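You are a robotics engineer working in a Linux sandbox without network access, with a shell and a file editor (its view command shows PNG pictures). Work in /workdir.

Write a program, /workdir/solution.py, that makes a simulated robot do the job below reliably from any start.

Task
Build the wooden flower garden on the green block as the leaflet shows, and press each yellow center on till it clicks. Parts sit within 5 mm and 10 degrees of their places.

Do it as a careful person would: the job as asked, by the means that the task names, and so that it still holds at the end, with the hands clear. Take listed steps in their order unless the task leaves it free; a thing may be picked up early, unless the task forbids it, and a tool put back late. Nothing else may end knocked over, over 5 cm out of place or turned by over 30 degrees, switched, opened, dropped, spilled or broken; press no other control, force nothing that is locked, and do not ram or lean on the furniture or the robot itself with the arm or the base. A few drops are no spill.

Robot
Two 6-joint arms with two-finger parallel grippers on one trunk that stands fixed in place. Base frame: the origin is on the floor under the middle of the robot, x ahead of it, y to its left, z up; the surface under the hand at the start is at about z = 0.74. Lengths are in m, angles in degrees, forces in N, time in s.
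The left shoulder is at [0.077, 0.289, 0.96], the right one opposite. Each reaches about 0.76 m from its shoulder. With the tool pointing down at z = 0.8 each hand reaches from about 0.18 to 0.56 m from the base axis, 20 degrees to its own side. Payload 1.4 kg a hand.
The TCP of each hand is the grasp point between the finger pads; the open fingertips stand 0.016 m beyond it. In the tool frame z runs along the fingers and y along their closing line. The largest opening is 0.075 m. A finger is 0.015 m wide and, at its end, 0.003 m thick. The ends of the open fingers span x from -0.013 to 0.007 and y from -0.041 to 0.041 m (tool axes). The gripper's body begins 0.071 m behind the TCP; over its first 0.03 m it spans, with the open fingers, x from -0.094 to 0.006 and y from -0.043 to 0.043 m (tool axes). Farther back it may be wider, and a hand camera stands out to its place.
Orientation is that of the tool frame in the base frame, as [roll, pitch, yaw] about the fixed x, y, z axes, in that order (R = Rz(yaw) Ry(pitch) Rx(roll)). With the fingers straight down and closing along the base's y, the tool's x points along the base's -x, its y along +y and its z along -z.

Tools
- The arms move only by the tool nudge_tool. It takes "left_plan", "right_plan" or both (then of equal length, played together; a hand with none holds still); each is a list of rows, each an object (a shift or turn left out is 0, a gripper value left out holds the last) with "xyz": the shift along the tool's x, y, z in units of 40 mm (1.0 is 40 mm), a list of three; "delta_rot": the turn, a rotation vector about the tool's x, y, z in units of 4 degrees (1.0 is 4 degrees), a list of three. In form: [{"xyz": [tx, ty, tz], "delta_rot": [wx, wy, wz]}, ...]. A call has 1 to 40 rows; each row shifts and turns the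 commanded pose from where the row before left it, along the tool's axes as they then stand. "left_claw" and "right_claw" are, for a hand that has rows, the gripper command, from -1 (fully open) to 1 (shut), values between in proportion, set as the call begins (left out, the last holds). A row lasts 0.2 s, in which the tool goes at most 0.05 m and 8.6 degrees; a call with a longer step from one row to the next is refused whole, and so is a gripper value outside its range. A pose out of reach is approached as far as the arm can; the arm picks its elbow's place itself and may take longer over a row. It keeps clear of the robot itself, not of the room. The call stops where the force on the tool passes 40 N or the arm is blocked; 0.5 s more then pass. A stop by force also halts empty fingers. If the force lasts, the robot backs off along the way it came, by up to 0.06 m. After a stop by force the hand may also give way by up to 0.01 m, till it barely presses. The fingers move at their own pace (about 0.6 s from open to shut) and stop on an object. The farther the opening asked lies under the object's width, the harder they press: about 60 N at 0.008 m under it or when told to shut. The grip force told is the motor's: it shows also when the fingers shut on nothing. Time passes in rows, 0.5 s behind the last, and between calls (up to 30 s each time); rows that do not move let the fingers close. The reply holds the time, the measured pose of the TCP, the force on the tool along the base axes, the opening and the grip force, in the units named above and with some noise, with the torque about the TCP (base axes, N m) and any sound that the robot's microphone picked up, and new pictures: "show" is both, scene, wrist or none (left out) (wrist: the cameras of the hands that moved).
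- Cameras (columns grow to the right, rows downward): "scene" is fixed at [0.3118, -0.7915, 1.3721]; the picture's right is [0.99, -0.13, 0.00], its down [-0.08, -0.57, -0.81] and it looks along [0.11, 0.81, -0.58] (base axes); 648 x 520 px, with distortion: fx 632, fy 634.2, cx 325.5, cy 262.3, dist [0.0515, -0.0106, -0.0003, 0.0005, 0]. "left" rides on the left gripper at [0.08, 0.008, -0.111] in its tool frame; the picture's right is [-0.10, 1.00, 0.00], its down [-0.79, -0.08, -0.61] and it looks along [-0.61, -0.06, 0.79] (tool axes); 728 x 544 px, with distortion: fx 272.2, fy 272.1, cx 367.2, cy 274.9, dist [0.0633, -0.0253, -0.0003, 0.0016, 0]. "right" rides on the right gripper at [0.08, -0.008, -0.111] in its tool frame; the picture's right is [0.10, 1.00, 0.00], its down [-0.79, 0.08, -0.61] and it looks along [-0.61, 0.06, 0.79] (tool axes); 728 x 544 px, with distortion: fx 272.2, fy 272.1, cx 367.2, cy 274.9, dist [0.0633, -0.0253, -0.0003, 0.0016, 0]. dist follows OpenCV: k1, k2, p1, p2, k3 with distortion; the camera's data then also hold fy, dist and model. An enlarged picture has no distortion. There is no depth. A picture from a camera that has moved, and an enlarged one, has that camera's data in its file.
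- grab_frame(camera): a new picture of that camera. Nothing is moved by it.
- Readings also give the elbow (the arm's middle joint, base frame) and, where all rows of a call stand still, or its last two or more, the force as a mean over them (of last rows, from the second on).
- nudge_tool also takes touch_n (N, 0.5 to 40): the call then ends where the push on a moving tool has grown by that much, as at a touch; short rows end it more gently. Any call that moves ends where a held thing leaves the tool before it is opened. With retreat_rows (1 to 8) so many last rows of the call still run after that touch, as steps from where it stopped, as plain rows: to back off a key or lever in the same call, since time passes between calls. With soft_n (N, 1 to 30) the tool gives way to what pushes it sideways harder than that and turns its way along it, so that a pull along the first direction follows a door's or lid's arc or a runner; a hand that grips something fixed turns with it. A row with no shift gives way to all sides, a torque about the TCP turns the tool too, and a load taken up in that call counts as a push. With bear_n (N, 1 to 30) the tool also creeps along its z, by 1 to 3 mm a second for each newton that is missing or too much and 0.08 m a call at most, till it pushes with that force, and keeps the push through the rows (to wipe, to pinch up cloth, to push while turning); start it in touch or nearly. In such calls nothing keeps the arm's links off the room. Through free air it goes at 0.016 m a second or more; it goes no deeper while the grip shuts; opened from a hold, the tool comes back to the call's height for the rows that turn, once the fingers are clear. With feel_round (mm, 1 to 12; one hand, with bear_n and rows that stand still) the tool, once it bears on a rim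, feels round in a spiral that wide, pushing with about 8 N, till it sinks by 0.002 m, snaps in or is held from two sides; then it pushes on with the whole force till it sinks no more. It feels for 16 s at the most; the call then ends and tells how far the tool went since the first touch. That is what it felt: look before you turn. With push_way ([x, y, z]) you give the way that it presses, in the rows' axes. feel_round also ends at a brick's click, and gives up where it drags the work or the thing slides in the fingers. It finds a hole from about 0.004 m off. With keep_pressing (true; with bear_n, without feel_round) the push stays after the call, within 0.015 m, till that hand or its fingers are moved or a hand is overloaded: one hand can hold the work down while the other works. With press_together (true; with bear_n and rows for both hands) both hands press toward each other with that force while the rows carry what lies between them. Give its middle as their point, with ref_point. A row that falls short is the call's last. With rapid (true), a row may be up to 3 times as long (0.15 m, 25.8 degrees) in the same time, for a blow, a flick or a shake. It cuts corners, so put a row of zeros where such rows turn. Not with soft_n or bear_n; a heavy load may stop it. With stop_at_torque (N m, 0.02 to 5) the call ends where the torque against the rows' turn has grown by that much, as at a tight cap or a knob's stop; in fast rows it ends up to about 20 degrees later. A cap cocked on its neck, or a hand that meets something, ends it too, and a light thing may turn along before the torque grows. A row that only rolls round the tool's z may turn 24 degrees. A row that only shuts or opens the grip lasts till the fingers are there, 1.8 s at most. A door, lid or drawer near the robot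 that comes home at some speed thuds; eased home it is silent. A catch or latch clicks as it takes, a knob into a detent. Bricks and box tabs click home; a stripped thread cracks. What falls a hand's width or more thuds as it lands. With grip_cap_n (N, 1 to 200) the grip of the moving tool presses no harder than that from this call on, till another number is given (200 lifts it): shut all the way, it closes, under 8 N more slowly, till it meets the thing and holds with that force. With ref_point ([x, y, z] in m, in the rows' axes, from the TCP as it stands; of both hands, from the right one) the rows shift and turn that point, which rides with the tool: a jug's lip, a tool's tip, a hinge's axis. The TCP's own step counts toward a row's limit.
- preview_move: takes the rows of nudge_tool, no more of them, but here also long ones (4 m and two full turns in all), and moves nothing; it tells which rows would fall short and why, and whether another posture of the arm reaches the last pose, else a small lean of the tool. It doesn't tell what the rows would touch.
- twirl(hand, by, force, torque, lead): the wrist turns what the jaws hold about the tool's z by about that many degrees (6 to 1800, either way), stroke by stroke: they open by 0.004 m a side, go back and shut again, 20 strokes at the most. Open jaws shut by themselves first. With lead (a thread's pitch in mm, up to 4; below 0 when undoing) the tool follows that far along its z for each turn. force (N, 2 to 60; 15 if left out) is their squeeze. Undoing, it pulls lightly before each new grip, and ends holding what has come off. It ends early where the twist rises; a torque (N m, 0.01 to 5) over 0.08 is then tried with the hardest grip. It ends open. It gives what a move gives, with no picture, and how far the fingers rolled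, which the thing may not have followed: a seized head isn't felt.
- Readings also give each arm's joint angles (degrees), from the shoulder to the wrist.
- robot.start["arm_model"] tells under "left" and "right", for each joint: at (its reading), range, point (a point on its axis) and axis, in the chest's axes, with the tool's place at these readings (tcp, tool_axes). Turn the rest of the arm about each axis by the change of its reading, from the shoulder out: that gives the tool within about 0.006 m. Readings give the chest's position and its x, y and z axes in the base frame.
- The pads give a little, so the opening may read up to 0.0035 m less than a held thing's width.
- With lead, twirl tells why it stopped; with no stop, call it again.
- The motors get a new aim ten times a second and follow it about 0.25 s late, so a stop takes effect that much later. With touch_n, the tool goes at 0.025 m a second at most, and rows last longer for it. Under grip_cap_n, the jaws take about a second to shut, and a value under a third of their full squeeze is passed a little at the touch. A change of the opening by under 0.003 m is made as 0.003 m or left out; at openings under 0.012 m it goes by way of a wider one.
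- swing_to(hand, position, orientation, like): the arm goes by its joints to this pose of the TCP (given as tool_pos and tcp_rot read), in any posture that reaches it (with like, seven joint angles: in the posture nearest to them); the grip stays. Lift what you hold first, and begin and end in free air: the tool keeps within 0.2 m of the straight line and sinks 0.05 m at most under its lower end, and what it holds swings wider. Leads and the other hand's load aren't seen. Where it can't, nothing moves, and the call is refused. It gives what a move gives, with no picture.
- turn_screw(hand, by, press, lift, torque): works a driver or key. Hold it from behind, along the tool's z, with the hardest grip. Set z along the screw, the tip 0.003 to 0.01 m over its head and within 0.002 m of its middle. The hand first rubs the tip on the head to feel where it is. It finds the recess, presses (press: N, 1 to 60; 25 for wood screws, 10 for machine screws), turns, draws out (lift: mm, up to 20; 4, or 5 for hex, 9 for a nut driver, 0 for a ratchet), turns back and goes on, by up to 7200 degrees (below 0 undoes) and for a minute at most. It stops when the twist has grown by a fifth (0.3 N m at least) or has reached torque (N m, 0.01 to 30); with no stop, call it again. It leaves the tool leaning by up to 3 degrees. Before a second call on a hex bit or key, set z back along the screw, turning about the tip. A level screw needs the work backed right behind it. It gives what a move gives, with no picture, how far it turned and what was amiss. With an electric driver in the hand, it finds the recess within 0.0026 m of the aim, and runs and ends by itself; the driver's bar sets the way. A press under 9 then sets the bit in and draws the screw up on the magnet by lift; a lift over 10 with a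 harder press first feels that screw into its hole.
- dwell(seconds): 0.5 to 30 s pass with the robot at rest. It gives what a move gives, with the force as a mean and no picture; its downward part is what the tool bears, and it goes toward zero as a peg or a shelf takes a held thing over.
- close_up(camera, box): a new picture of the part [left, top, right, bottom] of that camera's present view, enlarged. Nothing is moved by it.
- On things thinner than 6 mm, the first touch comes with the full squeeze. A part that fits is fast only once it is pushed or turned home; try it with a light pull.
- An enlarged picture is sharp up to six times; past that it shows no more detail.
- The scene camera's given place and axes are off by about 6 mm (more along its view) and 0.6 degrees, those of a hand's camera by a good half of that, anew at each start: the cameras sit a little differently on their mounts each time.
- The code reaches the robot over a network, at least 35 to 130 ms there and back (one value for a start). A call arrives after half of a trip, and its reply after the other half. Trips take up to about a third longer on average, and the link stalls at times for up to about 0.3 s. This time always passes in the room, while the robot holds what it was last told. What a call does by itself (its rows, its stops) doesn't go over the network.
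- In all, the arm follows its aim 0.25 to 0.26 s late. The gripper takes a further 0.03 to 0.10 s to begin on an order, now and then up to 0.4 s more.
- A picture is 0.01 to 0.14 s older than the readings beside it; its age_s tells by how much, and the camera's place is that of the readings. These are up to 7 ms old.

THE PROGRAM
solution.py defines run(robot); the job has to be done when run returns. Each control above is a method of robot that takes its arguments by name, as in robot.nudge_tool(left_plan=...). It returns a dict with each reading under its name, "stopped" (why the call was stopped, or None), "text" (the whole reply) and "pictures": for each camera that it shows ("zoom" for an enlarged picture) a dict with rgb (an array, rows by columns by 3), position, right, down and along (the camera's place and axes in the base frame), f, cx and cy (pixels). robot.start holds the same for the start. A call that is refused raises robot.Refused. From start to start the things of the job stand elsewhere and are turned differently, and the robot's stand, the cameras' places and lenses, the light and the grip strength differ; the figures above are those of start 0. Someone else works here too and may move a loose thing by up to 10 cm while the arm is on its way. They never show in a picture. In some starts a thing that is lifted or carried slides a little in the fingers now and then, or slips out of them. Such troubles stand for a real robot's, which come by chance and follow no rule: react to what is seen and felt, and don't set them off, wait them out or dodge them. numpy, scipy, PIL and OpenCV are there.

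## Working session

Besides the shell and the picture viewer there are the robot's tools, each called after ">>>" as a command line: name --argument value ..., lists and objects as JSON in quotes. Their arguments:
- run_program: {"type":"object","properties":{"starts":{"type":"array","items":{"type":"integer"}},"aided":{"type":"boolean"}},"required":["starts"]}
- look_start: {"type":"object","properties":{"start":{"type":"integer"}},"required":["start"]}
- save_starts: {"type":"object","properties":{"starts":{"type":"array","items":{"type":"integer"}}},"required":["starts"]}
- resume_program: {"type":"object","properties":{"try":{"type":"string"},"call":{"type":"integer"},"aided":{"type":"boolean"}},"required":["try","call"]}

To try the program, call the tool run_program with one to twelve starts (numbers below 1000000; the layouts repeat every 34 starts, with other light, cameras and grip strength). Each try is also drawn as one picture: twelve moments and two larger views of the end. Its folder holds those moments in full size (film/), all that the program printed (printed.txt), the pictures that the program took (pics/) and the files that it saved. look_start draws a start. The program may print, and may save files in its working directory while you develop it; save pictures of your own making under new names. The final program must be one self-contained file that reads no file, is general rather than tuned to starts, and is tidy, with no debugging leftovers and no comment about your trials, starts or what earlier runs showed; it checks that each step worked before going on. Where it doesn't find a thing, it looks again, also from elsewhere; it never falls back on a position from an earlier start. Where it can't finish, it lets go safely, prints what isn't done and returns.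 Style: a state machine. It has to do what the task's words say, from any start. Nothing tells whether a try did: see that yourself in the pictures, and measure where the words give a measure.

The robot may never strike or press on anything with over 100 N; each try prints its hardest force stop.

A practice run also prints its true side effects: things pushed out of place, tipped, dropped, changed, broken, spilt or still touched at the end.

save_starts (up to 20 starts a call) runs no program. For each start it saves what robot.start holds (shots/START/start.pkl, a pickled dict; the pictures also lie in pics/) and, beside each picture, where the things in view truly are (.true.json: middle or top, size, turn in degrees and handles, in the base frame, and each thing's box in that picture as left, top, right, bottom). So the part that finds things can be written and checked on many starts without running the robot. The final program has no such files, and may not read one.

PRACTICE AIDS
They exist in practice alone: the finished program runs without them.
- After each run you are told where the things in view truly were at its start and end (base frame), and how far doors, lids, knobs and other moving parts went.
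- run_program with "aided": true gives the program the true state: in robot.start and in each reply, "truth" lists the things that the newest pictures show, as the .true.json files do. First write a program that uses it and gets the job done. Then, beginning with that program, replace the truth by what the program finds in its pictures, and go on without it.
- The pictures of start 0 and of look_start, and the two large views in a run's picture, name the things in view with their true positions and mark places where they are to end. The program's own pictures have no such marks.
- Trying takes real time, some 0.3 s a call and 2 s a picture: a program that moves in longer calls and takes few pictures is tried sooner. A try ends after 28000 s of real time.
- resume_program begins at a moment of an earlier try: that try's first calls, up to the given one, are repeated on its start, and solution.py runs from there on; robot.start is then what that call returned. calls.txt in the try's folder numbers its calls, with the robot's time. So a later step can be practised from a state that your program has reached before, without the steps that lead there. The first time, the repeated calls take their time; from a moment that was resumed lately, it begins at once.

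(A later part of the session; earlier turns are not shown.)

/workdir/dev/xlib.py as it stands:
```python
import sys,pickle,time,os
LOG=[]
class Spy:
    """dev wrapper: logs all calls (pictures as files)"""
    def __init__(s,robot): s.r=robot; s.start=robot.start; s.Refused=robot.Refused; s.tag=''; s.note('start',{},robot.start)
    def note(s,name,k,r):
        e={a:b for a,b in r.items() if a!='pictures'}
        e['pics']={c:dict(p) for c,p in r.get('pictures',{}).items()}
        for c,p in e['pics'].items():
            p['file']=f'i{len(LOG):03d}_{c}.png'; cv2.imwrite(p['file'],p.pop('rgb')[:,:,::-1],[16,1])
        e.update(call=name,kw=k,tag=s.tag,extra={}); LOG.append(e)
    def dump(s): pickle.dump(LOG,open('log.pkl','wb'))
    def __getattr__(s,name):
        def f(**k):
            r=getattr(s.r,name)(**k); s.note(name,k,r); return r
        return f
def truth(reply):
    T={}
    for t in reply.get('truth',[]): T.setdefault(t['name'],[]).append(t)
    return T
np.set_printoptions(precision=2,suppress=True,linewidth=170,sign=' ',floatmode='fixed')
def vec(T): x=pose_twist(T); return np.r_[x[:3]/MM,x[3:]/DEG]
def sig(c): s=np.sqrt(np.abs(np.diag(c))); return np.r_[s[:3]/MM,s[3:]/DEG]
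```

```bash
cd /workdir; wc -l src/*.py; ls runs | tail -20; cat dev/opt.py; cat dev/mk.sh
```

```text
   164 src/a_geometry.py
   162 src/b_shapes.py
   243 src/c_vision.py
    59 src/d_belief.py
   141 src/e_arm.py
   141 src/f_things.py
   211 src/g_sight.py
   348 src/h_plan.py
   129 src/i_crew.py
   533 src/j_machine.py
  2131 total
029_start28
029_start29
030_start0
030_start2
030_start5
030_start6
030_start7
030_start9
031_start2
032_start0
032_start2
032_start31
032_start32
032_start33
032_start6
mock0
mock1
mock18
mock2
mock4
LIMIT=99
#!/bin/sh
cd /workdir; cat src/*.py dev/xlib.py "$@" > solution.py
```

```bash
cd /workdir; cat src/a_geometry.py src/b_shapes.py src/c_vision.py
```

```text
"""Builds the wooden flower garden on the green block, as its leaflet shows.

A state machine takes the parts in the leaflet's order.  Every part is found,
gripped, lined up and checked by fitting its known outline to the pictures of
the hand cameras.  The green block doubles as the target that calibrates the
arms.  Lengths are in m and angles in radians; 4 x 4 matrices are poses.
"""
import collections
import functools
import itertools
import operator

import cv2
import numpy as np
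from scipy.ndimage import gaussian_filter1d
from scipy.spatial import ConvexHull, cKDTree
from scipy.spatial.transform import Rotation

MM = 0.001
DEG = np.pi / 180
TABLE = 0.74
UP = np.array([0.0, 0.0, 1.0])
COST = operator.itemgetter(0)
inv = np.linalg.inv
norm = np.linalg.norm


# --------------------------------------------------------------------------
# Poses and the arms' kinematics
# --------------------------------------------------------------------------

def rot_x(a):
    c, s = np.cos(a), np.sin(a)
    return np.array([[1, 0, 0], [0, c, -s], [0, s, c]])


def rot_y(a):
    c, s = np.cos(a), np.sin(a)
    return np.array([[c, 0, s], [0, 1, 0], [-s, 0, c]])


def rot_z(a):
    c, s = np.cos(a), np.sin(a)
    return np.array([[c, -s, 0], [s, c, 0], [0, 0, 1]])


def pose(place=(0, 0, 0), turn=None):
    T = np.eye(4)
    T[:3, 3] = place
    if turn is not None:
        T[:3, :3] = turn
    return T


def twist_pose(x):
    """The pose of a shift x[:3] and a rotation vector x[3:]."""
    return pose(x[:3], cv2.Rodrigues(np.array(x[3:6], float))[0])


def pose_twist(T):
    return np.r_[T[:3, 3], Rotation.from_matrix(T[:3, :3]).as_rotvec()]


def apply(T, points):
    return np.asarray(points, float) @ T[:3, :3].T + T[:3, 3]


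def shifted(T, shift):
    return pose(T[:3, 3] + shift, T[:3, :3])


def yaw_of(T):
    return np.arctan2(T[1, 0], T[0, 0])


def tilt_of(T):
    return np.arccos(np.clip(T[2, 2], -1, 1))


def wrap(a, period=2 * np.pi):
    return (a + period / 2) % period - period / 2


def unit(v):
    return v / (norm(v, axis=-1, keepdims=True) + 1e-12)


def spread(shift, turn):
    """Covariance of a pose from its sigmas in mm and degrees, along its own axes."""
    return np.diag(np.r_[np.ones(3) * shift * MM, np.ones(3) * turn * DEG] ** 2)


def at_mm(x=0, y=0, z=0, yaw=0):
    return pose(np.array([x, y, z]) * MM, rot_z(yaw))


def carry(T):
    """The matrix that takes a frame's twist over to a second frame, at T within it."""
    R, p = T[:3, :3], T[:3, 3]
    A = np.zeros((6, 6))
    A[:3, :3] = A[3:, 3:] = R.T
    A[:3, 3:] = R.T @ np.cross(np.eye(3), p).T
    return A


def between(A, B, share):
    """The pose that share of the straight way from A to B."""
    return A @ twist_pose(pose_twist(inv(A) @ B) * share)


def tool_turn(heading, lean):
    """Fingers down with the camera facing the heading, then leaned that way."""
    return rot_z(heading) @ rot_y(-lean) @ np.diag([-1.0, 1.0, -1.0])


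HEEL, UPPER_ARM, FOREARM, ELBOW_BEND = 0.02, 0.264, 0.25224, 13.76 * DEG
WRIST, HAND, HAND_OFFSET = 0.0739, 0.1664, 0.044
JOINT_LOW = np.array([-75, -30, 26, -88, 15, -118]) * DEG
JOINT_HIGH = np.array([85, 112, 156, 88, 165, 118]) * DEG


def leeway(q):
    """How far the joint that is nearest to an end of its useful range is from it."""
    return -1.0 if q is None else min((q - JOINT_LOW).min(), (JOINT_HIGH - q).min())


def shoulder(side):
    """Side is 1 for the right arm and -1 for the left."""
    return np.array([0.06, -0.3 * side, 0.96])


def arm_chain(q, side):
    """Places of shoulder, elbow, wrist and hand root, and the tool's pose."""
    swing = rot_z(side * q[0])
    angles = np.cumsum(q[1:4]) - [0, ELBOW_BEND, 0]
    lengths = np.array([UPPER_ARM, FOREARM, WRIST])
    out = np.cumsum(np.r_[HEEL, lengths * np.sin(angles)])
    high = np.cumsum(np.r_[0, lengths * np.cos(angles)])
    joints = shoulder(side) + np.outer(out, swing[:, 0]) + np.outer(high, UP)
    R = swing @ rot_y(angles[2]) @ rot_x(side * (q[4] - np.pi / 2)) @ rot_z(side * q[5])
    return joints, pose(joints[3] + R @ [HAND_OFFSET, 0, HAND], R)


def forward(q, side):
    return arm_chain(q, side)[1]


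def inverse(T, side):
    """Joint angles for a tool pose with the elbow up, or None out of reach."""
    R = T[:3, :3]
    root = T[:3, 3] - R @ [HAND_OFFSET, 0, HAND] - shoulder(side)
    swing = np.arctan2(root[1], root[0])
    M = rot_z(-swing) @ R
    pitch = np.arctan2(M[0, 2], M[2, 2]) % (2 * np.pi)
    out = np.hypot(root[0], root[1]) - HEEL - WRIST * np.sin(pitch)
    high = root[2] - WRIST * np.cos(pitch)
    k = (out ** 2 + high ** 2 - UPPER_ARM ** 2 - FOREARM ** 2) / (2 * UPPER_ARM * FOREARM)
    if abs(k) > 1:
        return None
    bend = np.arccos(k)
    lift = np.arctan2(out, high) - np.arctan2(FOREARM * np.sin(bend), UPPER_ARM + FOREARM * np.cos(bend))
    return np.array([side * swing, lift, bend + ELBOW_BEND, pitch - lift - bend - ELBOW_BEND,
                     np.pi / 2 - side * np.arcsin(M[1, 2]), side * np.arctan2(M[1, 0], M[1, 1])])


# --------------------------------------------------------------------------
# Shapes of the parts and of the hand, as unions of convex lumps (given in mm)
# --------------------------------------------------------------------------

class Shape:
    """Lumps with a colour each.

    A shape with rims has a flat upper face with holes in it.  Ridges are points on edges that run along y.
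    """

    def __init__(self, colours, lumps, rims=(), ridges=()):
        self.ridges = np.reshape(ridges, (-1, 3)) * MM
        pieces = [np.asarray(piece, float) * MM for piece in (*lumps, *rims)]
        self.points = np.vstack(pieces)
        numbers = np.split(np.arange(len(self.points)), np.cumsum([len(piece) for piece in pieces])[:-1])
        self.lumps, self.rims = numbers[:len(lumps)], numbers[len(lumps):]
        self.tops = [lump[self.points[lump, 2] == self.points[lump, 2].max()] for lump in self.lumps if rims]
        self.colours = [colours] * len(lumps) if isinstance(colours, str) else colours
        self.hulls = [ConvexHull(piece) for piece in pieces[:len(lumps)]]
        faces = [np.unique(hull.equations.round(6), axis=0) for hull in self.hulls]
        self.faces, self.firsts = np.vstack(faces), np.cumsum([0] + [len(f) for f in faces[:-1]])
        self.corners = self.points[::1 + len(self.points) // 150]
        self.middle = (self.points.min(0) + self.points.max(0)) / 2
        self.radius = norm(self.points - self.middle, axis=1).max()

    def cloud(self):
        """Points spread over the surface."""
        triangles = np.vstack([hull.points[hull.simplices] for hull in self.hulls])
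        shares = np.array([(i, j, 40 - i - j) for i in range(41) for j in range(41 - i)]) / 40
        points = np.vstack([self.points, (shares @ triangles).reshape(-1, 3)])
        cell = 9 * MM if self.radius > 0.1 else 5 * MM
        return points[np.unique(np.floor(points / cell), axis=0, return_index=True)[1]]

    @functools.lru_cache(maxsize=None)
    def core(self, colour):
        """Points a little way inside the lumps of a colour, towards their tops."""
        lumps = [self.points[lump] for lump, own in zip(self.lumps, self.colours) if own == colour]
        dice = np.random.default_rng(0)
        return np.vstack([dice.dirichlet(np.full(len(lump), 2.5 / len(lump)), 120 // len(lumps)) @ lump * 0.85
                          + lump.mean(0) * 0.15 for lump in lumps])

    def gap(self, points):
        """About how far the nearest of the points is from the shape; negative inside."""
        points = points[norm(points - self.middle, axis=1) < self.radius + 0.04]
        if not len(points):
            return 0.04
        return np.maximum.reduceat(self.faces[:, :3] @ points.T + self.faces[:, 3:], self.firsts).min()

    def hides(self, eye, points, margin, colour=None):
        """Which points an eye cannot see for this shape, grown by a margin.

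        Points of the shape's own colour cannot be made out in front of it either.
        """
        rays = (points - eye) * (4 if colour == self.colours[-1] else 1)
        hidden = norm(np.cross(unit(rays), self.middle - eye), axis=1) < self.radius + margin
        if hidden.any():
            rate = self.faces[:, :3] @ rays[hidden].T + 1e-12
            reach = (margin - self.faces[:, 3] - self.faces[:, :3] @ eye)[:, None] / rate
            enter = np.maximum.reduceat(np.where(rate < 0, reach, 0), self.firsts)
            leave = np.minimum.reduceat(np.where(rate > 0, reach, 1), self.firsts)
            hidden[hidden] = ((enter > 0) & (enter < np.minimum(leave, 1))).any(0)
        return hidden


def turned(profile, at=(0, 0), sides=32):
    """A solid of revolution from (radius, height) pairs."""
    a = np.arange(sides) * 2 * np.pi / sides
    return np.vstack([np.c_[at[0] + r * np.cos(a), at[1] + r * np.sin(a), np.full(sides, z)] for r, z in profile])


def dome(radius, base, rise):
    return [(radius * np.cos(a), base + rise * np.sin(a)) for a in np.linspace(0, 85 * DEG, 7)]


def prism(corners, low, high):
    return np.array([(x, y, z) for z in (low, high) for x, y in corners], float)


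def box(xs, ys, zs):
    return np.array(list(itertools.product(xs, ys, zs)), float)


def stem_shape(height):
    return Shape('green', [turned([(2.5, height - 18), (2.5, height - 1.1), (1.4, height)], sides=20),
                           turned([(3.2, 0), (4, 0.8), (4, height - 18.8), (3.2, height - 18)], sides=20),
                           turned([(7, height - 64), (7, height - 60)], sides=24)])


def blossom_shape(colour):
    petals = [turned([(9.63, 0), (9.63, 9)], (18 * np.cos(a), 18 * np.sin(a)), 24) for a in np.arange(6) * 60 * DEG]
    return Shape(colour, petals + [turned([(18.5, 0), (18.5, 9)], sides=12)], [turned([(2.85, 9)], sides=16)])


def leaf_shape():
    def lump(edge, sides):
        return [(side * (x - bevel * x / 30), flank * (y - bevel * np.sign(y)), z) for x, y in edge for side in sides
                for flank in (1, -1) for z, bevel in ((0, 0.5), (0.5, 0), (8.55, 0), (9.05, 0.5))]

    edge = [(29.95, 0), (27.3, 4.28), (23.14, 7.93), (17.13, 9.94), (10.98, 8.9), (6, 7.41), (0, 7.9)]
    return Shape('green', [lump(edge[:6], [1]), lump(edge[:6], [-1]), lump(edge[5:], [1, -1])],
                 [turned([(4.56, 9)], sides=16)])


def fence_shape():
    picket = ((-6, 24), (6, 24), (6, 52), (0, 60), (-6, 52))
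    pickets = [[(18 * k + x, y, z) for y in (-3, 3) for x, z in picket] for k in range(-3, 4)]
    tops = [(18 * k + x, z) for k in range(-3, 4) for x, z in picket[2:]] + [(-60, 0), (60, 0)] * 3
    return Shape('white', pickets + [box((-60, 60), (-3, 3), (0, 24)), box((-59, 59), (-2, 2), (39, 46))],
                 ridges=[(x, y, z) for x, z in tops for y in np.linspace(-2, 2, 6)])


# Cuts across a finger: z, x from and to, and its inner and outer face.
FINGER_CUTS = ((16, -4.7, 5.8, 0.2, 2.9), (14.7, -5.9, 6.8, 0.3, 3.1), (-12.5, -32.9, 7.5, 1.5, 6.2),
               (-28, -45.3, 7.4, 2.2, 12.8), (-53.8, -90.4, 7.4, 3.4, 24.9), (-62, -90.4, 7.4, 3.8, 24.9))


@functools.lru_cache(maxsize=None)
def finger_shape(opening, whole):
    """The fingers at an opening in mm, alone or with the whole hand and its camera."""
    def lump(cuts, side):
        return [(x, side * (opening / 2 + y), z) for z, *sizes in cuts for x in sizes[:2] for y in sizes[2:]]

    pieces = (FINGER_CUTS[:3], FINGER_CUTS[2:4], FINGER_CUTS[3:])
    lumps = [lump(cuts, side) for side in (1, -1) for cuts in pieces]
    if opening < 12:  # all is black in the slit between them
        lumps.append([(x, y * opening / 2, z) for z, *sizes in FINGER_CUTS[1:4] for x in sizes[:2] for y in (-1, 1)])
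    if whole:
        wide = opening / 2 + 25
        lumps += [box((-94, 8), (-wide, wide), (-72, -56)), box((-94, 6), (-41, 41), (-101, -71)),
                  box((-100, -12), (-32, 32), (-260, -101)), box((-12, 85), (-16, 16), (-132, -114)),
                  [(x, y, z) for x, z in ((70, -119), (90, -103), (83, -136), (103, -120)) for y in (-25, 25)]]
    return Shape('dark', lumps)


STEM_HOLES = {'short': (-75, 28), 'long': (0, 28), 'middling': (75, 28)}
STEM_HEIGHTS = {'short': 103, 'long': 168, 'middling': 133}
TOADSTOOL_HOLE, FENCE_SLOT = (76, -31), (-35, -35)
HOLDER_PLACES = {'fence': (0, -22), 'long stem': (-75, 22), 'short stem': (-25, 22), 'middling stem': (25, 22)}

LAWN = Shape('lawn', [box((-115, 115), (-55, 55), (-26, 0))],
             [turned([(4.25, 0)], hole, 16) for hole in STEM_HOLES.values()]
             + [turned([(5.2, 0)], TOADSTOOL_HOLE, 16), box((-60.6, 60.6), (-3.36, 3.36), (0,)) + [*FENCE_SLOT, 0]])
# The lawn's holes are as dark as the stems.
HOLES = Shape('green', [turned([(4.25, -0.2), (4.25, 0)], hole, 16) for hole in STEM_HOLES.values()])
HOLDER = Shape('wood', [box((-100, 100), (-40, 40), (-24, 0))], [turned([(5.4, 0)], (75, 22), 16)])
CENTER = Shape('yellow', [turned([(9.2, 0), (9.5, 0.3)] + dome(9.5, 8.5, 8.7), sides=24)])
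TOADSTOOL = Shape(['white', 'red'], [turned([(4.2, 0), (5, 0.8), (5, 34)], sides=20),
                                     turned([(15, 33.8)] + dome(16.15, 36.1, 17.5))])
SIGHTLINE = Shape('dark', [np.vstack([box((76, 84), (-10, 10), (-111,)), box((16, 36), (-12, 12), (-30,))])])
ARM_BASES = Shape('dark', [box((0, 135), (y - 70, y + 70), (860, 995)) for y in (-300, 300)])
TRUNK_PLATE = Shape('dark', [box((0, 176), (-240, 240), (824, 860))])  # as a screen, with room for error
TRUNK = np.vstack([box(range(78, 151, 12), range(-240, 241, 12), (860,)),
                   box((150,), range(-240, 241, 12), (824, 836, 848))]) * MM


def body_gap(shape, told):
    """How much nearer to its own body the robot would let a hand come, from a pose that its readings tell."""
    corners = apply(told, shape.corners)
    beyond = corners[shape.corners[:, 0] < 0.02, ::2] - TRUNK.max(0)[::2]  # it does not mind the camera
    return min(norm(np.maximum(beyond, 0), axis=1).min() - 0.014, ARM_BASES.gap(corners))

# --------------------------------------------------------------------------
# Pictures, and fitting outlines to them
# --------------------------------------------------------------------------

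# Hue (degrees) from, to; saturation from, to; and how gradually the saturation counts.
COLOURS = {
    'purple': (-115, -45, 0.26, 1.1, 0.1),
    'pink': (-46, -3, 0.22, 0.64, 0.1),
    'red': (-13, 12, 0.58, 1.1, 0.14),
    'wood': (19, 41, 0.39, 0.72, 0.3),
    'yellow': (33, 64, 0.46, 1.1, 0.15),
    'lawn': (55, 94, 0.30, 1.1, 0.1),
    'green': (91, 160, 0.22, 1.1, 0.1),
}


SOFT = 0.3 * MM  # how far from a rounded edge the light may put it


def ramp(x, at, width):
    return np.clip(0.5 + (x - at) / width, 0, 1)


def likeness(rgb, colour, lenient=False):
    """From 0 to 1, how well each pixel (floats of 0 to 255) has the named colour, if lenient also in tinted light."""
    hue, sat, value = cv2.split(cv2.cvtColor(np.float32(rgb) / 255, cv2.COLOR_RGB2HSV))
    if colour == 'white':
        return (1 - ramp(sat, 0.35, 0.25)) * ramp(value, 0.2, 0.08)
    if colour in ('dark', 'hole'):
        return 1 - ramp(value, value.min(axis=1, keepdims=True) * 0.5 + value.max(axis=1, keepdims=True) * 0.5, 0.05)
    first, last, pale, vivid, soft = COLOURS[colour]
    if lenient:
        first, last, pale, vivid = first - 13, last + 13, pale * 0.5, vivid + 0.15
    if colour == 'green':  # deep shade turns it olive
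        first = first - 34 * (1 - ramp(value, 0.27, 0.16))
    off = np.abs(wrap(hue - (first + last) / 2, 360))
    return ((1 - ramp(off, (last - first) / 2, 6)) * ramp(sat, pale, soft) * (1 - ramp(sat, vivid, 0.1))
            * ramp(value * sat, 0.022, 0.016))


class Picture:
    def __init__(self, data):
        self.rgb = np.float32(data['rgb'])
        self.height, self.width = self.rgb.shape[:2]
        self.f = data['f']
        self.K = np.array([[self.f, 0, data['cx'] - 0.5], [0, data.get('fy', self.f), data['cy'] - 0.5], [0, 0, 1.0]])
        self.dist = np.array(data.get('dist', np.zeros(5)), float)
        u, _, v = np.linalg.svd(np.array([data['right'], data['down'], data['along']], float).T)
        self.told = pose(data['position'], u @ v)
        self.masks = {}

    def project(self, points):
        """Pixels of points that are given in the camera's frame."""
        depth = np.maximum(points[..., 2], 1e-3)
        x, y = points[..., 0] / depth, points[..., 1] / depth
        r = np.minimum(x * x + y * y, 3.2)
        k1, k2, p1, p2, k3 = self.dist
        gain = 1 + r * (k1 + r * (k2 + r * k3))
        return np.stack([self.K[0, 0] * (x * gain + 2 * p1 * x * y + p2 * (r + 2 * x * x)) + self.K[0, 2],
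                         self.K[1, 1] * (y * gain + p1 * (r + 2 * y * y) + 2 * p2 * x * y) + self.K[1, 2]], -1)

    def rays(self, pixels):
        flat = cv2.undistortPointsIter(np.asarray(pixels, float).reshape(-1, 1, 2), self.K, self.dist,
                                       None, None, (3, 25, 1e-6))[:, 0]
        return unit(np.c_[flat, np.ones(len(flat))])

    def shows(self, pixels, border=3):
        return ((pixels > border).all(-1) & (pixels[..., 0] < self.width - 1 - border)
                & (pixels[..., 1] < self.height - 1 - border))

    def mask(self, colour):
        if colour not in self.masks:
            self.masks[colour] = likeness(cv2.GaussianBlur(self.rgb, (0, 0), 0.7), colour) > 0.5
        return self.masks[colour]

    def edges(self, pixels, normals, reach, colour, crease):
        """Offsets along the normals at which the colour ends, or just changes at a crease; else nan."""
        step, depth = 0.5, int(min(7 + self.f / 150, 18))
        end = np.ceil(reach.max() + depth * step + 1)
        ticks = np.arange(-end, end + 0.1, step)
        grid = np.float32(pixels[:, None] + normals[:, None] * ticks[None, :, None])
        along = np.float32(normals[:, None, ::-1] * [1, -1])
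        cuts = sum(cv2.remap(self.rgb, grid + along * k, None, cv2.INTER_LINEAR, borderMode=cv2.BORDER_REPLICATE)
                   for k in (-1, 0, 1)) / 3
        light, change = cuts.sum(2) + 10, colour == 'ridge'
        brightening = np.roll(light, -5, 1) / np.roll(light, 5, 1)
        for lenient in (False, True)[:(colour != 'ridge') + (colour in COLOURS)]:
            like = likeness(cuts, colour, lenient)
            inside = np.max([np.roll(like, k, 1) for k in range(3, depth + 1)], 0)
            outside = np.mean([np.roll(like, -k, 1) for k in range(4, 8)], 0)
            if colour == 'green':  # the lawn behind a green part is much the lighter
                outside *= 1 - ramp(brightening, 1.35, 0.3)
            if colour == 'lawn' and lenient:  # it tints its own shadow
                outside *= ramp(brightening, 0.5, 0.2)
            step_down = inside - outside * np.where(crease, 0.2, 0.5 if colour == 'white' else 1)[:, None]
            change = np.maximum(change, step_down * (0.6 if lenient else 1))
        slope = norm(gaussian_filter1d(cuts, 1.6, axis=1, order=1), axis=2)
        peak = (slope >= np.roll(slope, 1, 1)) & (slope > np.roll(slope, -1, 1))
        valid = peak & (change > 0.3) & (slope > 1.0) & (np.abs(ticks) <= reach[:, None]) & self.shows(grid, 2)
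        score = valid * change * slope * np.exp(-(ticks / reach[:, None]) ** 2)
        rows, best = np.arange(len(pixels)), np.clip(score.argmax(1), 1, len(ticks) - 2)
        before, at, after = (slope[rows, best + k] for k in (-1, 0, 1))
        offset = ticks[best] + step * 0.5 * (before - after) / (before - 2 * at + after - 1e-6)
        strongest = (slope * (np.abs(ticks - ticks[best, None]) < depth * step * 0.7)).max(1)
        return np.where((score[rows, best] > 0) & (at > 0.6 * strongest), offset, np.nan)


def cone(points):
    """Outline of a convex lump from the origin: corner numbers and outward plane normals."""
    rays = unit(points)
    axis = unit(rays.mean(0))
    across = unit(np.cross(axis, [0.3, 0.9, 0.1]))
    flat = np.c_[rays @ across, rays @ np.cross(axis, across)] / np.maximum(rays @ axis, 0.02)[:, None]
    order = cv2.convexHull(np.float32(flat * 1000), returnPoints=False).ravel()
    normals = unit(np.cross(rays[order], rays[np.roll(order, -1)]))
    return order, normals * -np.sign((normals @ axis).sum())


def covered(points, hulls, margin):
    """Which points (camera frame) lie in line with one of the cones, or within an angle of it."""
    rays, hidden = unit(points), np.zeros(len(points), bool)
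    for normals in hulls:
        hidden |= (rays @ normals.T).max(1) < margin
    return hidden


class Outline:
    """Points on the outline of a shape at pose T in a picture's camera frame, where no screen hides it."""

    def __init__(self, picture, shape, T, screens=()):
        corners = apply(T, shape.points)
        rays = unit(corners)
        groups = [(shape.lumps, shape.colours, False)]
        if T[:3, 2] @ unit(corners.mean(0)) < -0.2:
            groups += [(shape.tops, shape.colours, True), (shape.rims, ['hole'] * len(shape.rims), False)]
        loops, bodies = [], []
        for pieces, colours, crease in groups:
            hulls = [cone(corners[piece]) for piece in pieces]
            bodies = bodies or [normals for _, normals in hulls]
            for k, (order, normals) in enumerate(hulls):
                others = [other for j, (_, other) in enumerate(hulls) if j != k]
                loops.append((pieces[k][order], normals, colours[k], others, crease))
        found = []
        for first, normals, colour, others, crease in loops:
            ends = corners[first], corners[np.roll(first, -1)]
            run = np.r_[0, np.cumsum(norm(rays[first] - rays[np.roll(first, -1)], axis=1))]
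            count = int(np.clip(run[-1] * picture.f / (12 if len(shape.ridges) else 4), 14, 500))
            at = (np.arange(count) + 0.5) * run[-1] / count
            edge = np.searchsorted(run, at) - 1
            way = (ends[1] - ends[0])[edge]
            points = ends[0][edge] + way * ((at - run[edge]) / np.diff(run)[edge])[:, None]
            beside = unit(points) + normals[edge] * 2 / picture.f
            keep = ~covered(beside, others, 0) & (points[:, 2] > 0.015)
            if crease:
                keep &= covered(points, bodies, -1.0 / picture.f)
            found.append((points[keep], way[keep], normals[edge][keep], np.full(keep.sum(), colour, object),
                          np.full(keep.sum(), crease)))
        if len(shape.ridges):
            points = apply(T, shape.ridges[~shape.hides(inv(T)[:3, 3], shape.ridges, -0.2 * MM)])
            way = np.tile(T[:3, 1], (len(points), 1))
            found.append((points, way, unit(np.cross(points, way)), np.full(len(points), 'ridge', object),
                          np.ones(len(points), bool)))
        points, way, normals, colours, creases = (np.concatenate(column) for column in zip(*found))
        pixels = picture.project(points)
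        keep = picture.shows(pixels)
        for screen, place in screens:
            back = inv(place)
            keep[keep] = ~screen.hides(back[:3, 3], apply(back, points[keep]), 0.7 * MM + 0.3 / picture.f,
                                       None if shape.colours[-1] == 'dark' else shape.colours[-1])
        points, way, normals = points[keep], way[keep], normals[keep]
        self.pixels, self.colours, self.creases = pixels[keep], colours[keep], creases[keep]
        self.faint = self.creases | (self.colours != shape.colours[-1])
        across = unit(picture.project(points + 1e-4 * unit(way)) - self.pixels)[:, ::-1] * [1, -1]
        outward = picture.project(points + 1e-4 * normals) - self.pixels
        self.normals = across * np.sign((outward * across).sum(1))[:, None]
        self.picture, self.points, self.T = picture, apply(inv(T), points), T

    def slopes(self):
        """How fast each point moves along its normal with each part of the shape's twist."""
        moved = [self.picture.project(apply(self.T @ twist_pose(step), self.points)) for step in np.eye(6) * 1e-5]
        return ((np.array(moved) - self.pixels) * self.normals).sum(2).T / 1e-5

    def measure(self, reach):
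        offsets = np.full(len(self.points), np.nan)
        for colour in set(self.colours):
            own = self.colours == colour
            offsets[own] = self.picture.edges(self.pixels[own], self.normals[own], reach[own], colour,
                                              self.creases[own])
        return offsets


class Fit:
    """The pose T of a shape in the camera's frame that best explains a picture.

    It weighs in a guess and its covariance, and searches no wider than the covariance
    `scope`.  Afterwards `support` is the share of the outline found where it should be.
    """

    def __init__(self, picture, shape, guess, cov, screens=(), start=None, scope=None):
        self.T = guess if start is None else start
        self.cov, self.support, self.count, self.expected = cov, 0.0, 0, 0
        self.guess, self.trust, self.grain = guess, inv(cov), 0.2 + picture.f / 4000
        self.bevelled, self.scale = len(shape.ridges) > 0, picture.f / norm(apply(self.T, shape.middle))
        for loose in (2.2, 1.3, 0.7, 0.35, 0.15, 0.05, 0.0, 0.0):
            self.outline = Outline(picture, shape, self.T, screens)
            self.expected = len(self.outline.points)
            if self.expected < 6:
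                self.support, self.count = 0.0, 0
                return
            slopes = self.outline.slopes()
            doubts = [np.einsum('ij,jk,ik->i', slopes, limit, slopes) for limit in (cov, scope) if limit is not None]
            doubt = np.minimum(np.sqrt(np.min(doubts, 0)), 30) * loose
            self.offsets = self.outline.measure(doubt + 1.5 + 4 * self.grain)
            self.improve(slopes, doubt, 1 if loose else self.support ** 3)

    def improve(self, slopes, doubt, faith):
        """Robust least squares for the pose and for a slight swelling of the outline."""
        rim = np.isin(self.outline.colours, ('hole', 'ridge'))
        rows = np.c_[slopes, np.where(rim, 0, 0.5 * self.grain)]
        soft = (self.outline.creases | (self.outline.colours == 'hole')) & (self.outline.colours != 'ridge')
        grains = np.hypot(np.where(rim | self.bevelled, 2.0, 1.0) * self.grain, soft * SOFT * self.scale)
        widths = np.maximum(grains * 1.5, doubt * 0.25)
        seen = np.isfinite(self.offsets)
        offsets = np.where(seen, self.offsets, 0)
        prior = np.eye(7)
        prior[:6, :6] = self.trust
        pull = prior @ np.r_[pose_twist(inv(self.T) @ self.guess), 0]
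        step = np.zeros(7)
        for slack in (4, 2, 1.3, 1, 1):
            miss = (offsets - rows @ step) / (widths * slack)
            weight = faith * seen / (2 + len(seen) / 60) / np.maximum(grains, widths / 2) ** 2 / (1 + miss ** 2) ** 1.5
            knowledge = rows.T @ (rows * weight[:, None]) + prior
            step = np.linalg.solve(knowledge, rows.T @ (weight * offsets) + pull)
        self.good = good = seen & (np.abs(offsets - rows @ step) < 3 * grains)
        self.T = self.T @ twist_pose(step)
        self.cov = inv(knowledge)[:6, :6]
        self.count, self.support = int(good.sum()), good.sum() / max((good | ~self.outline.faint).sum(), 1)

    def confirms(self, points, radius):
        """Whether the outline was found around some points of the shape, as far as they are in sight."""
        found = self.good[norm(self.outline.points[:, None] - points, axis=2).min(1) < radius]
        return found.sum() >= max(4, 0.55 * len(found))
```

```bash
cd /workdir; cat src/d_belief.py src/e_arm.py src/f_things.py
```

```text
# --------------------------------------------------------------------------
# What the program believes: one Kalman filter over arms, cameras and things
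# --------------------------------------------------------------------------

class Belief:
    def __init__(self):
        self.frames, self.cov = [], np.zeros((0, 0))

    def admit(self, frame, size):
        self.frames.append(frame)
        self.cov = np.pad(self.cov, (0, size))
        return slice(len(self.cov) - size, len(self.cov))

    def relation(self, camera, body):
        """The body's pose in the camera's frame, its covariance, and the gain of a sight of it."""
        T = inv(camera.world()) @ body.world()
        levers = body.levers() - carry(T) @ camera.levers()
        cov = levers @ self.cov @ levers.T + spread(0.1, 0.08)
        return T, cov, self.cov @ levers.T @ inv(cov)

    def learn(self, camera, body, fit, for_good=True):
        """Take in a fit; if not for good, it moves the estimates but makes them no surer."""
        T, cov, gain = self.relation(camera, body)
        step = gain @ pose_twist(inv(T) @ fit.T)
        for frame in self.frames:
            frame.correct(step[frame.slot])
        if for_good:
            self.cov -= gain @ (cov - fit.cov) @ gain.T
            self.cov = (self.cov + self.cov.T) / 2


class Frame:
    """An uncertain pose within a parent frame, or within the base frame."""

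    def __init__(self, belief, size=6):
        self.belief, self.slot = belief, belief.admit(self, size)
        self.parent, self.local = None, np.eye(4)

    def put(self, parent, local, cov):
        """Forget what was known and start again from this pose."""
        self.parent, self.local = parent, local
        self.belief.cov[self.slot, :] = self.belief.cov[:, self.slot] = 0
        self.doubt(cov)

    def doubt(self, cov):
        self.belief.cov[self.slot, self.slot] += cov

    def world(self):
        return self.parent.world() @ self.local if self.parent else self.local

    def levers(self):
        """How this frame's twist depends on all that the filter estimates."""
        levers = carry(self.local) @ self.parent.levers() if self.parent else np.zeros((6, len(self.belief.cov)))
        levers[:, self.slot] += np.eye(6)
        return levers

    def correct(self, step):
        self.local = self.local @ twist_pose(step)

# --------------------------------------------------------------------------
# An arm: moving it in spite of soft joints, and knowing where it truly is
# --------------------------------------------------------------------------

FULL_OPENING = 0.075
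FRICTION_LAG = np.array([[-0.2, -0.85, -0.45, -0.45, -0.33, -0.35], [0.13, 0.6, 0.6, 0.25, 0.27, 0.28]]) * DEG
STIFFNESS = np.array([80, 80, 80, 10, 10, 10.0])  # of the joints, in N m per radian
BACKLASH = np.array([0.115, 0.04, 0.01, 0.02, 0.05, 0.045]) * DEG
SAG = np.array([0, 0.045, 0, 0.45, 0.7, 0]) * DEG
WANDER = np.array([0.07, 0.05, 0.05, 0.1, 0.1, 0.12]) * DEG
ARM_DOUBT = np.diag(np.r_[np.array([1.5, 1.5, 1.5, 2.2, 2.2, 2.2, 0, 0.04, 0.04, 0.25, 0.4, 0]) * DEG, WANDER,
                          np.full(3, 4 * MM), np.full(3, 0.6 * DEG)] ** 2)


def weight_torques(q, side):
    """Roughly what the arm's own weight puts on each joint, in N m."""
    joints, T = arm_chain(q, side)
    masses = np.vstack([joints, apply(T, [-0.04, 0, -0.1])]) @ rot_z(side * q[0])
    levers = [[12.3, 6.2, 7.0, 6.9][k:] @ (masses[k + 1:] - masses[k]) for k in range(4)]
    return np.array([0, *(lever[0] for lever in levers[:3]), -side * levers[3][1] * np.cos(q[1:4].sum()), 0])


def push_torques(q, side, point, force):
    """The joint torques that make a point of the tool frame push with a force."""
    places = np.array([apply(forward(q + step, side), point) for step in np.vstack([np.zeros(6), np.eye(6) * 1e-5])])
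    return (places[1:] - places[0]) @ force / 1e-5


class Arm(Frame):
    """The tool's frame.

    The filter estimates what the readings miss: per joint an offset, a sag under
    weight and an error that wanders with the posture, and the shoulder's true pose.
    """

    def __init__(self, robot, belief, name):
        super().__init__(belief, 24)
        self.robot, self.name, self.side = robot, name, 1 if name == 'right' else -1
        self.errors = np.r_[np.zeros(6), SAG, np.zeros(12)]
        self.doubt(ARM_DOUBT)
        self.lag, self.loose, self.burden, self.q = FRICTION_LAG.copy(), np.zeros(6), np.zeros(6), None
        self.clicks = 0
        self.read(robot.start)
        self.aim, self.adrift = self.told, False

    def true_pose(self, q, errors=None):
        offset, sag, wander, mount = (self.errors if errors is None else errors).reshape(4, 6)
        T = forward(q + self.loose + offset + wander + sag * (weight_torques(q, self.side) + self.burden), self.side)
        return shifted(twist_pose(mount) @ shifted(T, -shoulder(self.side)), shoulder(self.side))

    def posture(self, T, rounds=3):
        """The readings at which the tool is truly at T, or None out of reach."""
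        told = T
        for _ in range(rounds):
            q = inverse(told, self.side)
            if q is None:
                return None
            told = told @ inv(self.true_pose(q)) @ T
        return inverse(told, self.side)

    def world(self):
        return self.true_pose(self.q)

    def levers(self):
        levers, back = np.zeros((6, len(self.belief.cov))), inv(self.world())
        levers[:, self.slot] = np.transpose([pose_twist(back @ self.true_pose(self.q, self.errors + step)) / 1e-5
                                             for step in np.eye(24) * 1e-5])
        return levers

    def correct(self, step):
        self.errors = self.errors + step

    def arrive(self, q):
        """Account for a change of the joint readings."""
        if self.q is not None:
            self.loose = np.clip(self.loose - (q - self.q), -BACKLASH, BACKLASH)
            travel = np.abs(q - self.q)
            kept = np.exp(-travel.max() / (25 * DEG)) * (1 - 0.25 * np.minimum(travel / (0.3 * DEG), 1))
            own = np.arange(12, 18) + self.slot.start
            self.errors[12:18] *= kept
            self.belief.cov[own, :] *= kept[:, None]
            self.belief.cov[:, own] *= kept
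            self.belief.cov[own, own] += (1 - kept ** 2) * WANDER ** 2
        self.q = q

    def read(self, reply):
        name = self.name
        turn = Rotation.from_euler('xyz', reply[name + '_tcp_rot'], degrees=True).as_matrix()
        self.told = pose(reply[name + '_tool_pos'], turn)
        q = inverse(self.told, self.side)
        self.arrive(np.delete(reply[name + '_joint angles'], 2) * DEG if q is None else q)
        self.opening, self.squeeze = reply[name + '_opening'], reply[name + '_finger_force']
        self.force, self.reply = np.array(reply[name + '_ft_force']), reply
        self.clicks += any(line.startswith('heard') and ('snap' in line or 'click' in line)
                           for line in reply['text'].splitlines())

    def send(self, aims, still=0, **options):
        """Take the commanded pose through the aims, one row each.  False if that was cut short."""
        aims = list(aims) + [aims[-1] if len(aims) else self.aim] * still
        for first in range(0, len(aims), 40):
            rows = []
            for aim in aims[first:first + 40]:
                step = pose_twist(inv(self.aim) @ aim)
                rows.append({'xyz': (step[:3] / 0.04).tolist(), 'delta_rot': (step[3:] / (4 * DEG)).tolist()})
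                self.aim = aim
            self.read(self.robot.nudge_tool(**{self.name + '_plan': rows}, **options))
            if self.reply['stopped'] or 'out of reach' in self.reply['text']:
                self.aim, self.adrift = self.told, True
                return False
        return True

    def resync(self):
        """A stop leaves the commanded pose unknown; this sets it anew.  Free air only."""
        told, reply, name = self.told, self.reply, self.name
        self.read(self.robot.swing_to(hand=name, position=reply[name + '_tool_pos'],
                                      orientation=reply[name + '_tcp_rot'], like=reply[name + '_joint angles']))
        self.aim = told

    def follow(self, path, stride, free, **options):
        """Go through joint postures.  Each command leads by its joint's lag, which is learnt in free air."""
        here, command = self.q, inverse(self.aim, self.side)
        command, aims = here if command is None else command, [self.aim]
        for goal in path:
            self.arrive(here)
            travel, forth = np.abs(goal - here), (goal > here).astype(int)
            lead = np.where(travel > 0.04 * DEG, self.lag[forth, range(6)], command - here)
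            for target, length in ((here + lead, 0.04), (goal + lead, stride)):
                ends = [forward(command + (target - command) * share, self.side) for share in np.linspace(0, 1, 5)]
                steps = np.array([pose_twist(inv(a) @ b) for a, b in zip(ends, ends[1:])])
                rows = 4 * max(norm(steps[:, :3], axis=1).max(), norm(steps[:, 3:], axis=1).max() / 3.3) / length
                shares = np.linspace(0, 1, int(rows) + 2)[1:] if rows > 0.002 else []
                aims += [forward(command + (target - command) * share, self.side) for share in shares]
                command = target
            start, here = here, goal
        done = self.send(aims[1:], **{'still': 1, **options})
        if done and free:
            slid = (travel > 0.3 * DEG) & ((self.q - start) * (goal - start) > 0)
            self.lag[forth, range(6)] += 0.4 * slid * np.clip(goal - self.q, -0.8 * DEG, 0.8 * DEG)
            self.lag = np.clip(self.lag, FRICTION_LAG - 2 * DEG, FRICTION_LAG + 2 * DEG)
        return done

# --------------------------------------------------------------------------
# The things of the job
# --------------------------------------------------------------------------

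HOLE_DEPTH = 18
CELL = 2 * MM
NEVER = 1000.0  # the cost of what cannot be done


class Rest:
    """A way in which a shape can lie, tilted by so many degrees, and its coloured footprint from above."""

    def __init__(self, shape, colour, tilt, symmetry):
        turn, self.symmetry = rot_y(tilt * DEG), 1 if 0 < tilt < 180 else symmetry
        self.T = pose([0, 0, TABLE - (shape.points @ turn[2]).min()], turn)
        lumps = [apply(self.T, shape.points[lump]) for lump, own in zip(shape.lumps, shape.colours) if own == colour]
        corners = np.vstack(lumps)
        middle = (corners.min(0) + corners.max(0)) / 2
        self.T[:2, 3] -= middle[:2]
        self.height = (middle[2] + corners[:, 2].max()) / 2
        self.lumps = [(lump - middle)[:, :2] for lump in lumps]
        self.reach = max(norm(lump, axis=1).max() for lump in self.lumps)
        steps = int(np.ceil(2 * np.pi / self.symmetry * self.reach / (7 * MM)))
        self.yaws = np.arange(steps) * 2 * np.pi / self.symmetry / steps
        rivals = 1 if self.symmetry > 1 else 2 if self.reach > 0.04 else 10  # a footprint leaves these turns open
        self.rival_turns = np.arange(rivals) * 2 * np.pi / rivals

    @functools.lru_cache(maxsize=None)
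    def stamp(self, yaw):
        """A filter that answers 1 where the colour fills the footprint and not the band around it."""
        half = int(self.reach / CELL) + 7
        inside = np.zeros((2 * half + 1, 2 * half + 1), np.uint8)
        for lump in self.lumps:
            cells = lump @ rot_z(yaw)[:2, :2].T / CELL + half
            cv2.fillConvexPoly(inside, cv2.convexHull(np.int32(cells[:, ::-1] * 8)), 1, shift=3)
        away = cv2.distanceTransform(1 - inside, cv2.DIST_L2, 3)
        band = (away > 2) & (away < 6)
        return np.float32(inside / inside.sum() - band / band.sum())


class Kind:
    """What things of a kind share.  Symmetry is the number of equal turns about the upright axis.

    It lies on the table at one of the tilts, and after a fall also at one of the tumbles (degrees).
    The swivel is how many degrees it may turn about its axis between the pads, and the dots are
    the share of its outline that painted dots spoil in an enlarged picture.
    """

    def __init__(self, shape, colour, symmetry, holds=(), tilts=(0,), tumbles=(), swivel=0, dots=0):
        self.shape, self.colour, self.symmetry, self.holds, self.swivel = shape, colour, symmetry, holds, swivel
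        self.support, self.dots = 0.5 if colour == 'wood' else 0.68, dots
        self.rests, self.tumbles = ([Rest(shape, colour, tilt, symmetry) for tilt in some] for some in (tilts, tumbles))


# The place of the finger pads (mm), the hand's heading (degrees), the width (mm), and the cost of putting it on so.
# A hold that never serves for that is a way to get a fallen part out of a tight place.
Hold = collections.namedtuple('Hold', 'pads heading width cost', defaults=[0])

ROUND = 24
KINDS = {
    'lawn': Kind(LAWN, 'lawn', 1),
    'holder': Kind(HOLDER, 'wood', 1),
    'fence': Kind(fence_shape(), 'white', 2, [Hold((x, 0, 47), 0, 6, (x - 9) ** 2 / 900) for x in range(-54, 19, 18)],
                  tilts=()),
    'toadstool': Kind(TOADSTOOL, 'red', ROUND, [Hold((0, 0, 36), 0, 32)], tilts=(0, 72.5, 95), dots=0.12),
    'leaf': Kind(leaf_shape(), 'green', 2, [Hold((0, 0, 8), 90, 60), Hold((17, 0, 8), 0, 20),
                                            Hold((-17, 0, 8), 0, 20, 2)], swivel=6),
    'center': Kind(CENTER, 'yellow', ROUND, [Hold((0, 0, 9), 0, 19)], tumbles=(22, 90, 180)),
    **{name + ' stem': Kind(stem_shape(height), 'green', ROUND,
                            [Hold((0, 0, height - 36), 0, 8), Hold((0, 0, height - 76), 0, 8, NEVER)], tilts=(),
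                            tumbles=[94 if name == 'short' else 88]) for name, height in STEM_HEIGHTS.items()},
    **{colour + ' blossom': Kind(blossom_shape(colour), colour, 6, [Hold((0, 0, 8), 90, 55)], swivel=3)
       for colour in ('pink', 'purple', 'red')},
}


class Thing(Frame):
    """A block or part.  Its parent is the hand or thing that carries it; on the table it has none."""

    def __init__(self, belief, name):
        super().__init__(belief)
        self.name, self.kind, self.shape = name, KINDS[name], KINDS[name].shape
        self.eyes, self.placed, self.packed, self.fallen = [], False, name in HOLDER_PLACES, False
        self.spin = 0.0  # the turn that it is to be given on its stem

    @property
    def found(self):
        return bool(self.eyes) and (not isinstance(self.parent, Thing) or self.parent.found)

    @property
    def certain(self):
        """Seen from two places well apart, which rules out a likeness printed on the leaflet."""
        return self.found and (self.parent is not None or norm(np.ptp(self.eyes, axis=0)) > 0.04)

    @property
    def upright(self):
        return tilt_of(self.world()) < 25 * DEG

    @property
    def rests(self):
        return self.kind.rests + (self.kind.tumbles if self.fallen else [])

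    def forget(self):
        """It is not where it was believed to be, and so perhaps neither is the holder that it stood in."""
        self.eyes = []
        if self.packed and self.parent:
            self.parent.eyes = []

    def lose(self):
        """It has fallen, and may lie anywhere and anyhow."""
        self.eyes, self.placed, self.packed, self.fallen = [], False, False, True

    def lay(self, T, shift=60, turn=25):
        """Believe it to lie on the table at T, give or take so many mm and degrees."""
        self.put(None, T, np.zeros((6, 6)))
        self.stir(shift, turn)

    def stir(self, shift=2, turn=3):
        """Allow for a loose thing having been nudged."""
        if self.parent is None:
            lever = carry(pose(self.local[:3, 3] - apply(self.local, self.shape.middle), self.local[:3, :3]))
            rise, rock = (min(shift, 4), min(turn, 8)) if self.fallen else (0.3, 0.15 if self.upright else 1.5)
            self.doubt(lever @ spread([shift, shift, rise], [rock, rock, turn]) @ lever.T)
        elif self.packed:
            self.doubt(spread(0.6, np.array([0.5, 0.1, 0.15] if self.name == 'fence' else 0.85) * min(turn, 5)))

    def handy(self):
        """The pose to grip it at.  The fence has play in the holder and is tipped away from the stems."""
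        if self.name != 'fence' or not self.packed:
            return self.world()
        return self.world() @ at_mm(z=9) @ pose(turn=rot_x(4 * DEG)) @ at_mm(z=-9)

    def cloud(self):
        return apply(self.world(), self.shape.cloud)


def solids(things, *but):
    """The shapes and poses of all that may be in a camera's way."""
    return [(TRUNK_PLATE, np.eye(4))] + [(thing.shape, thing.world()) for thing in things
                                         if thing.found and thing not in but]
```

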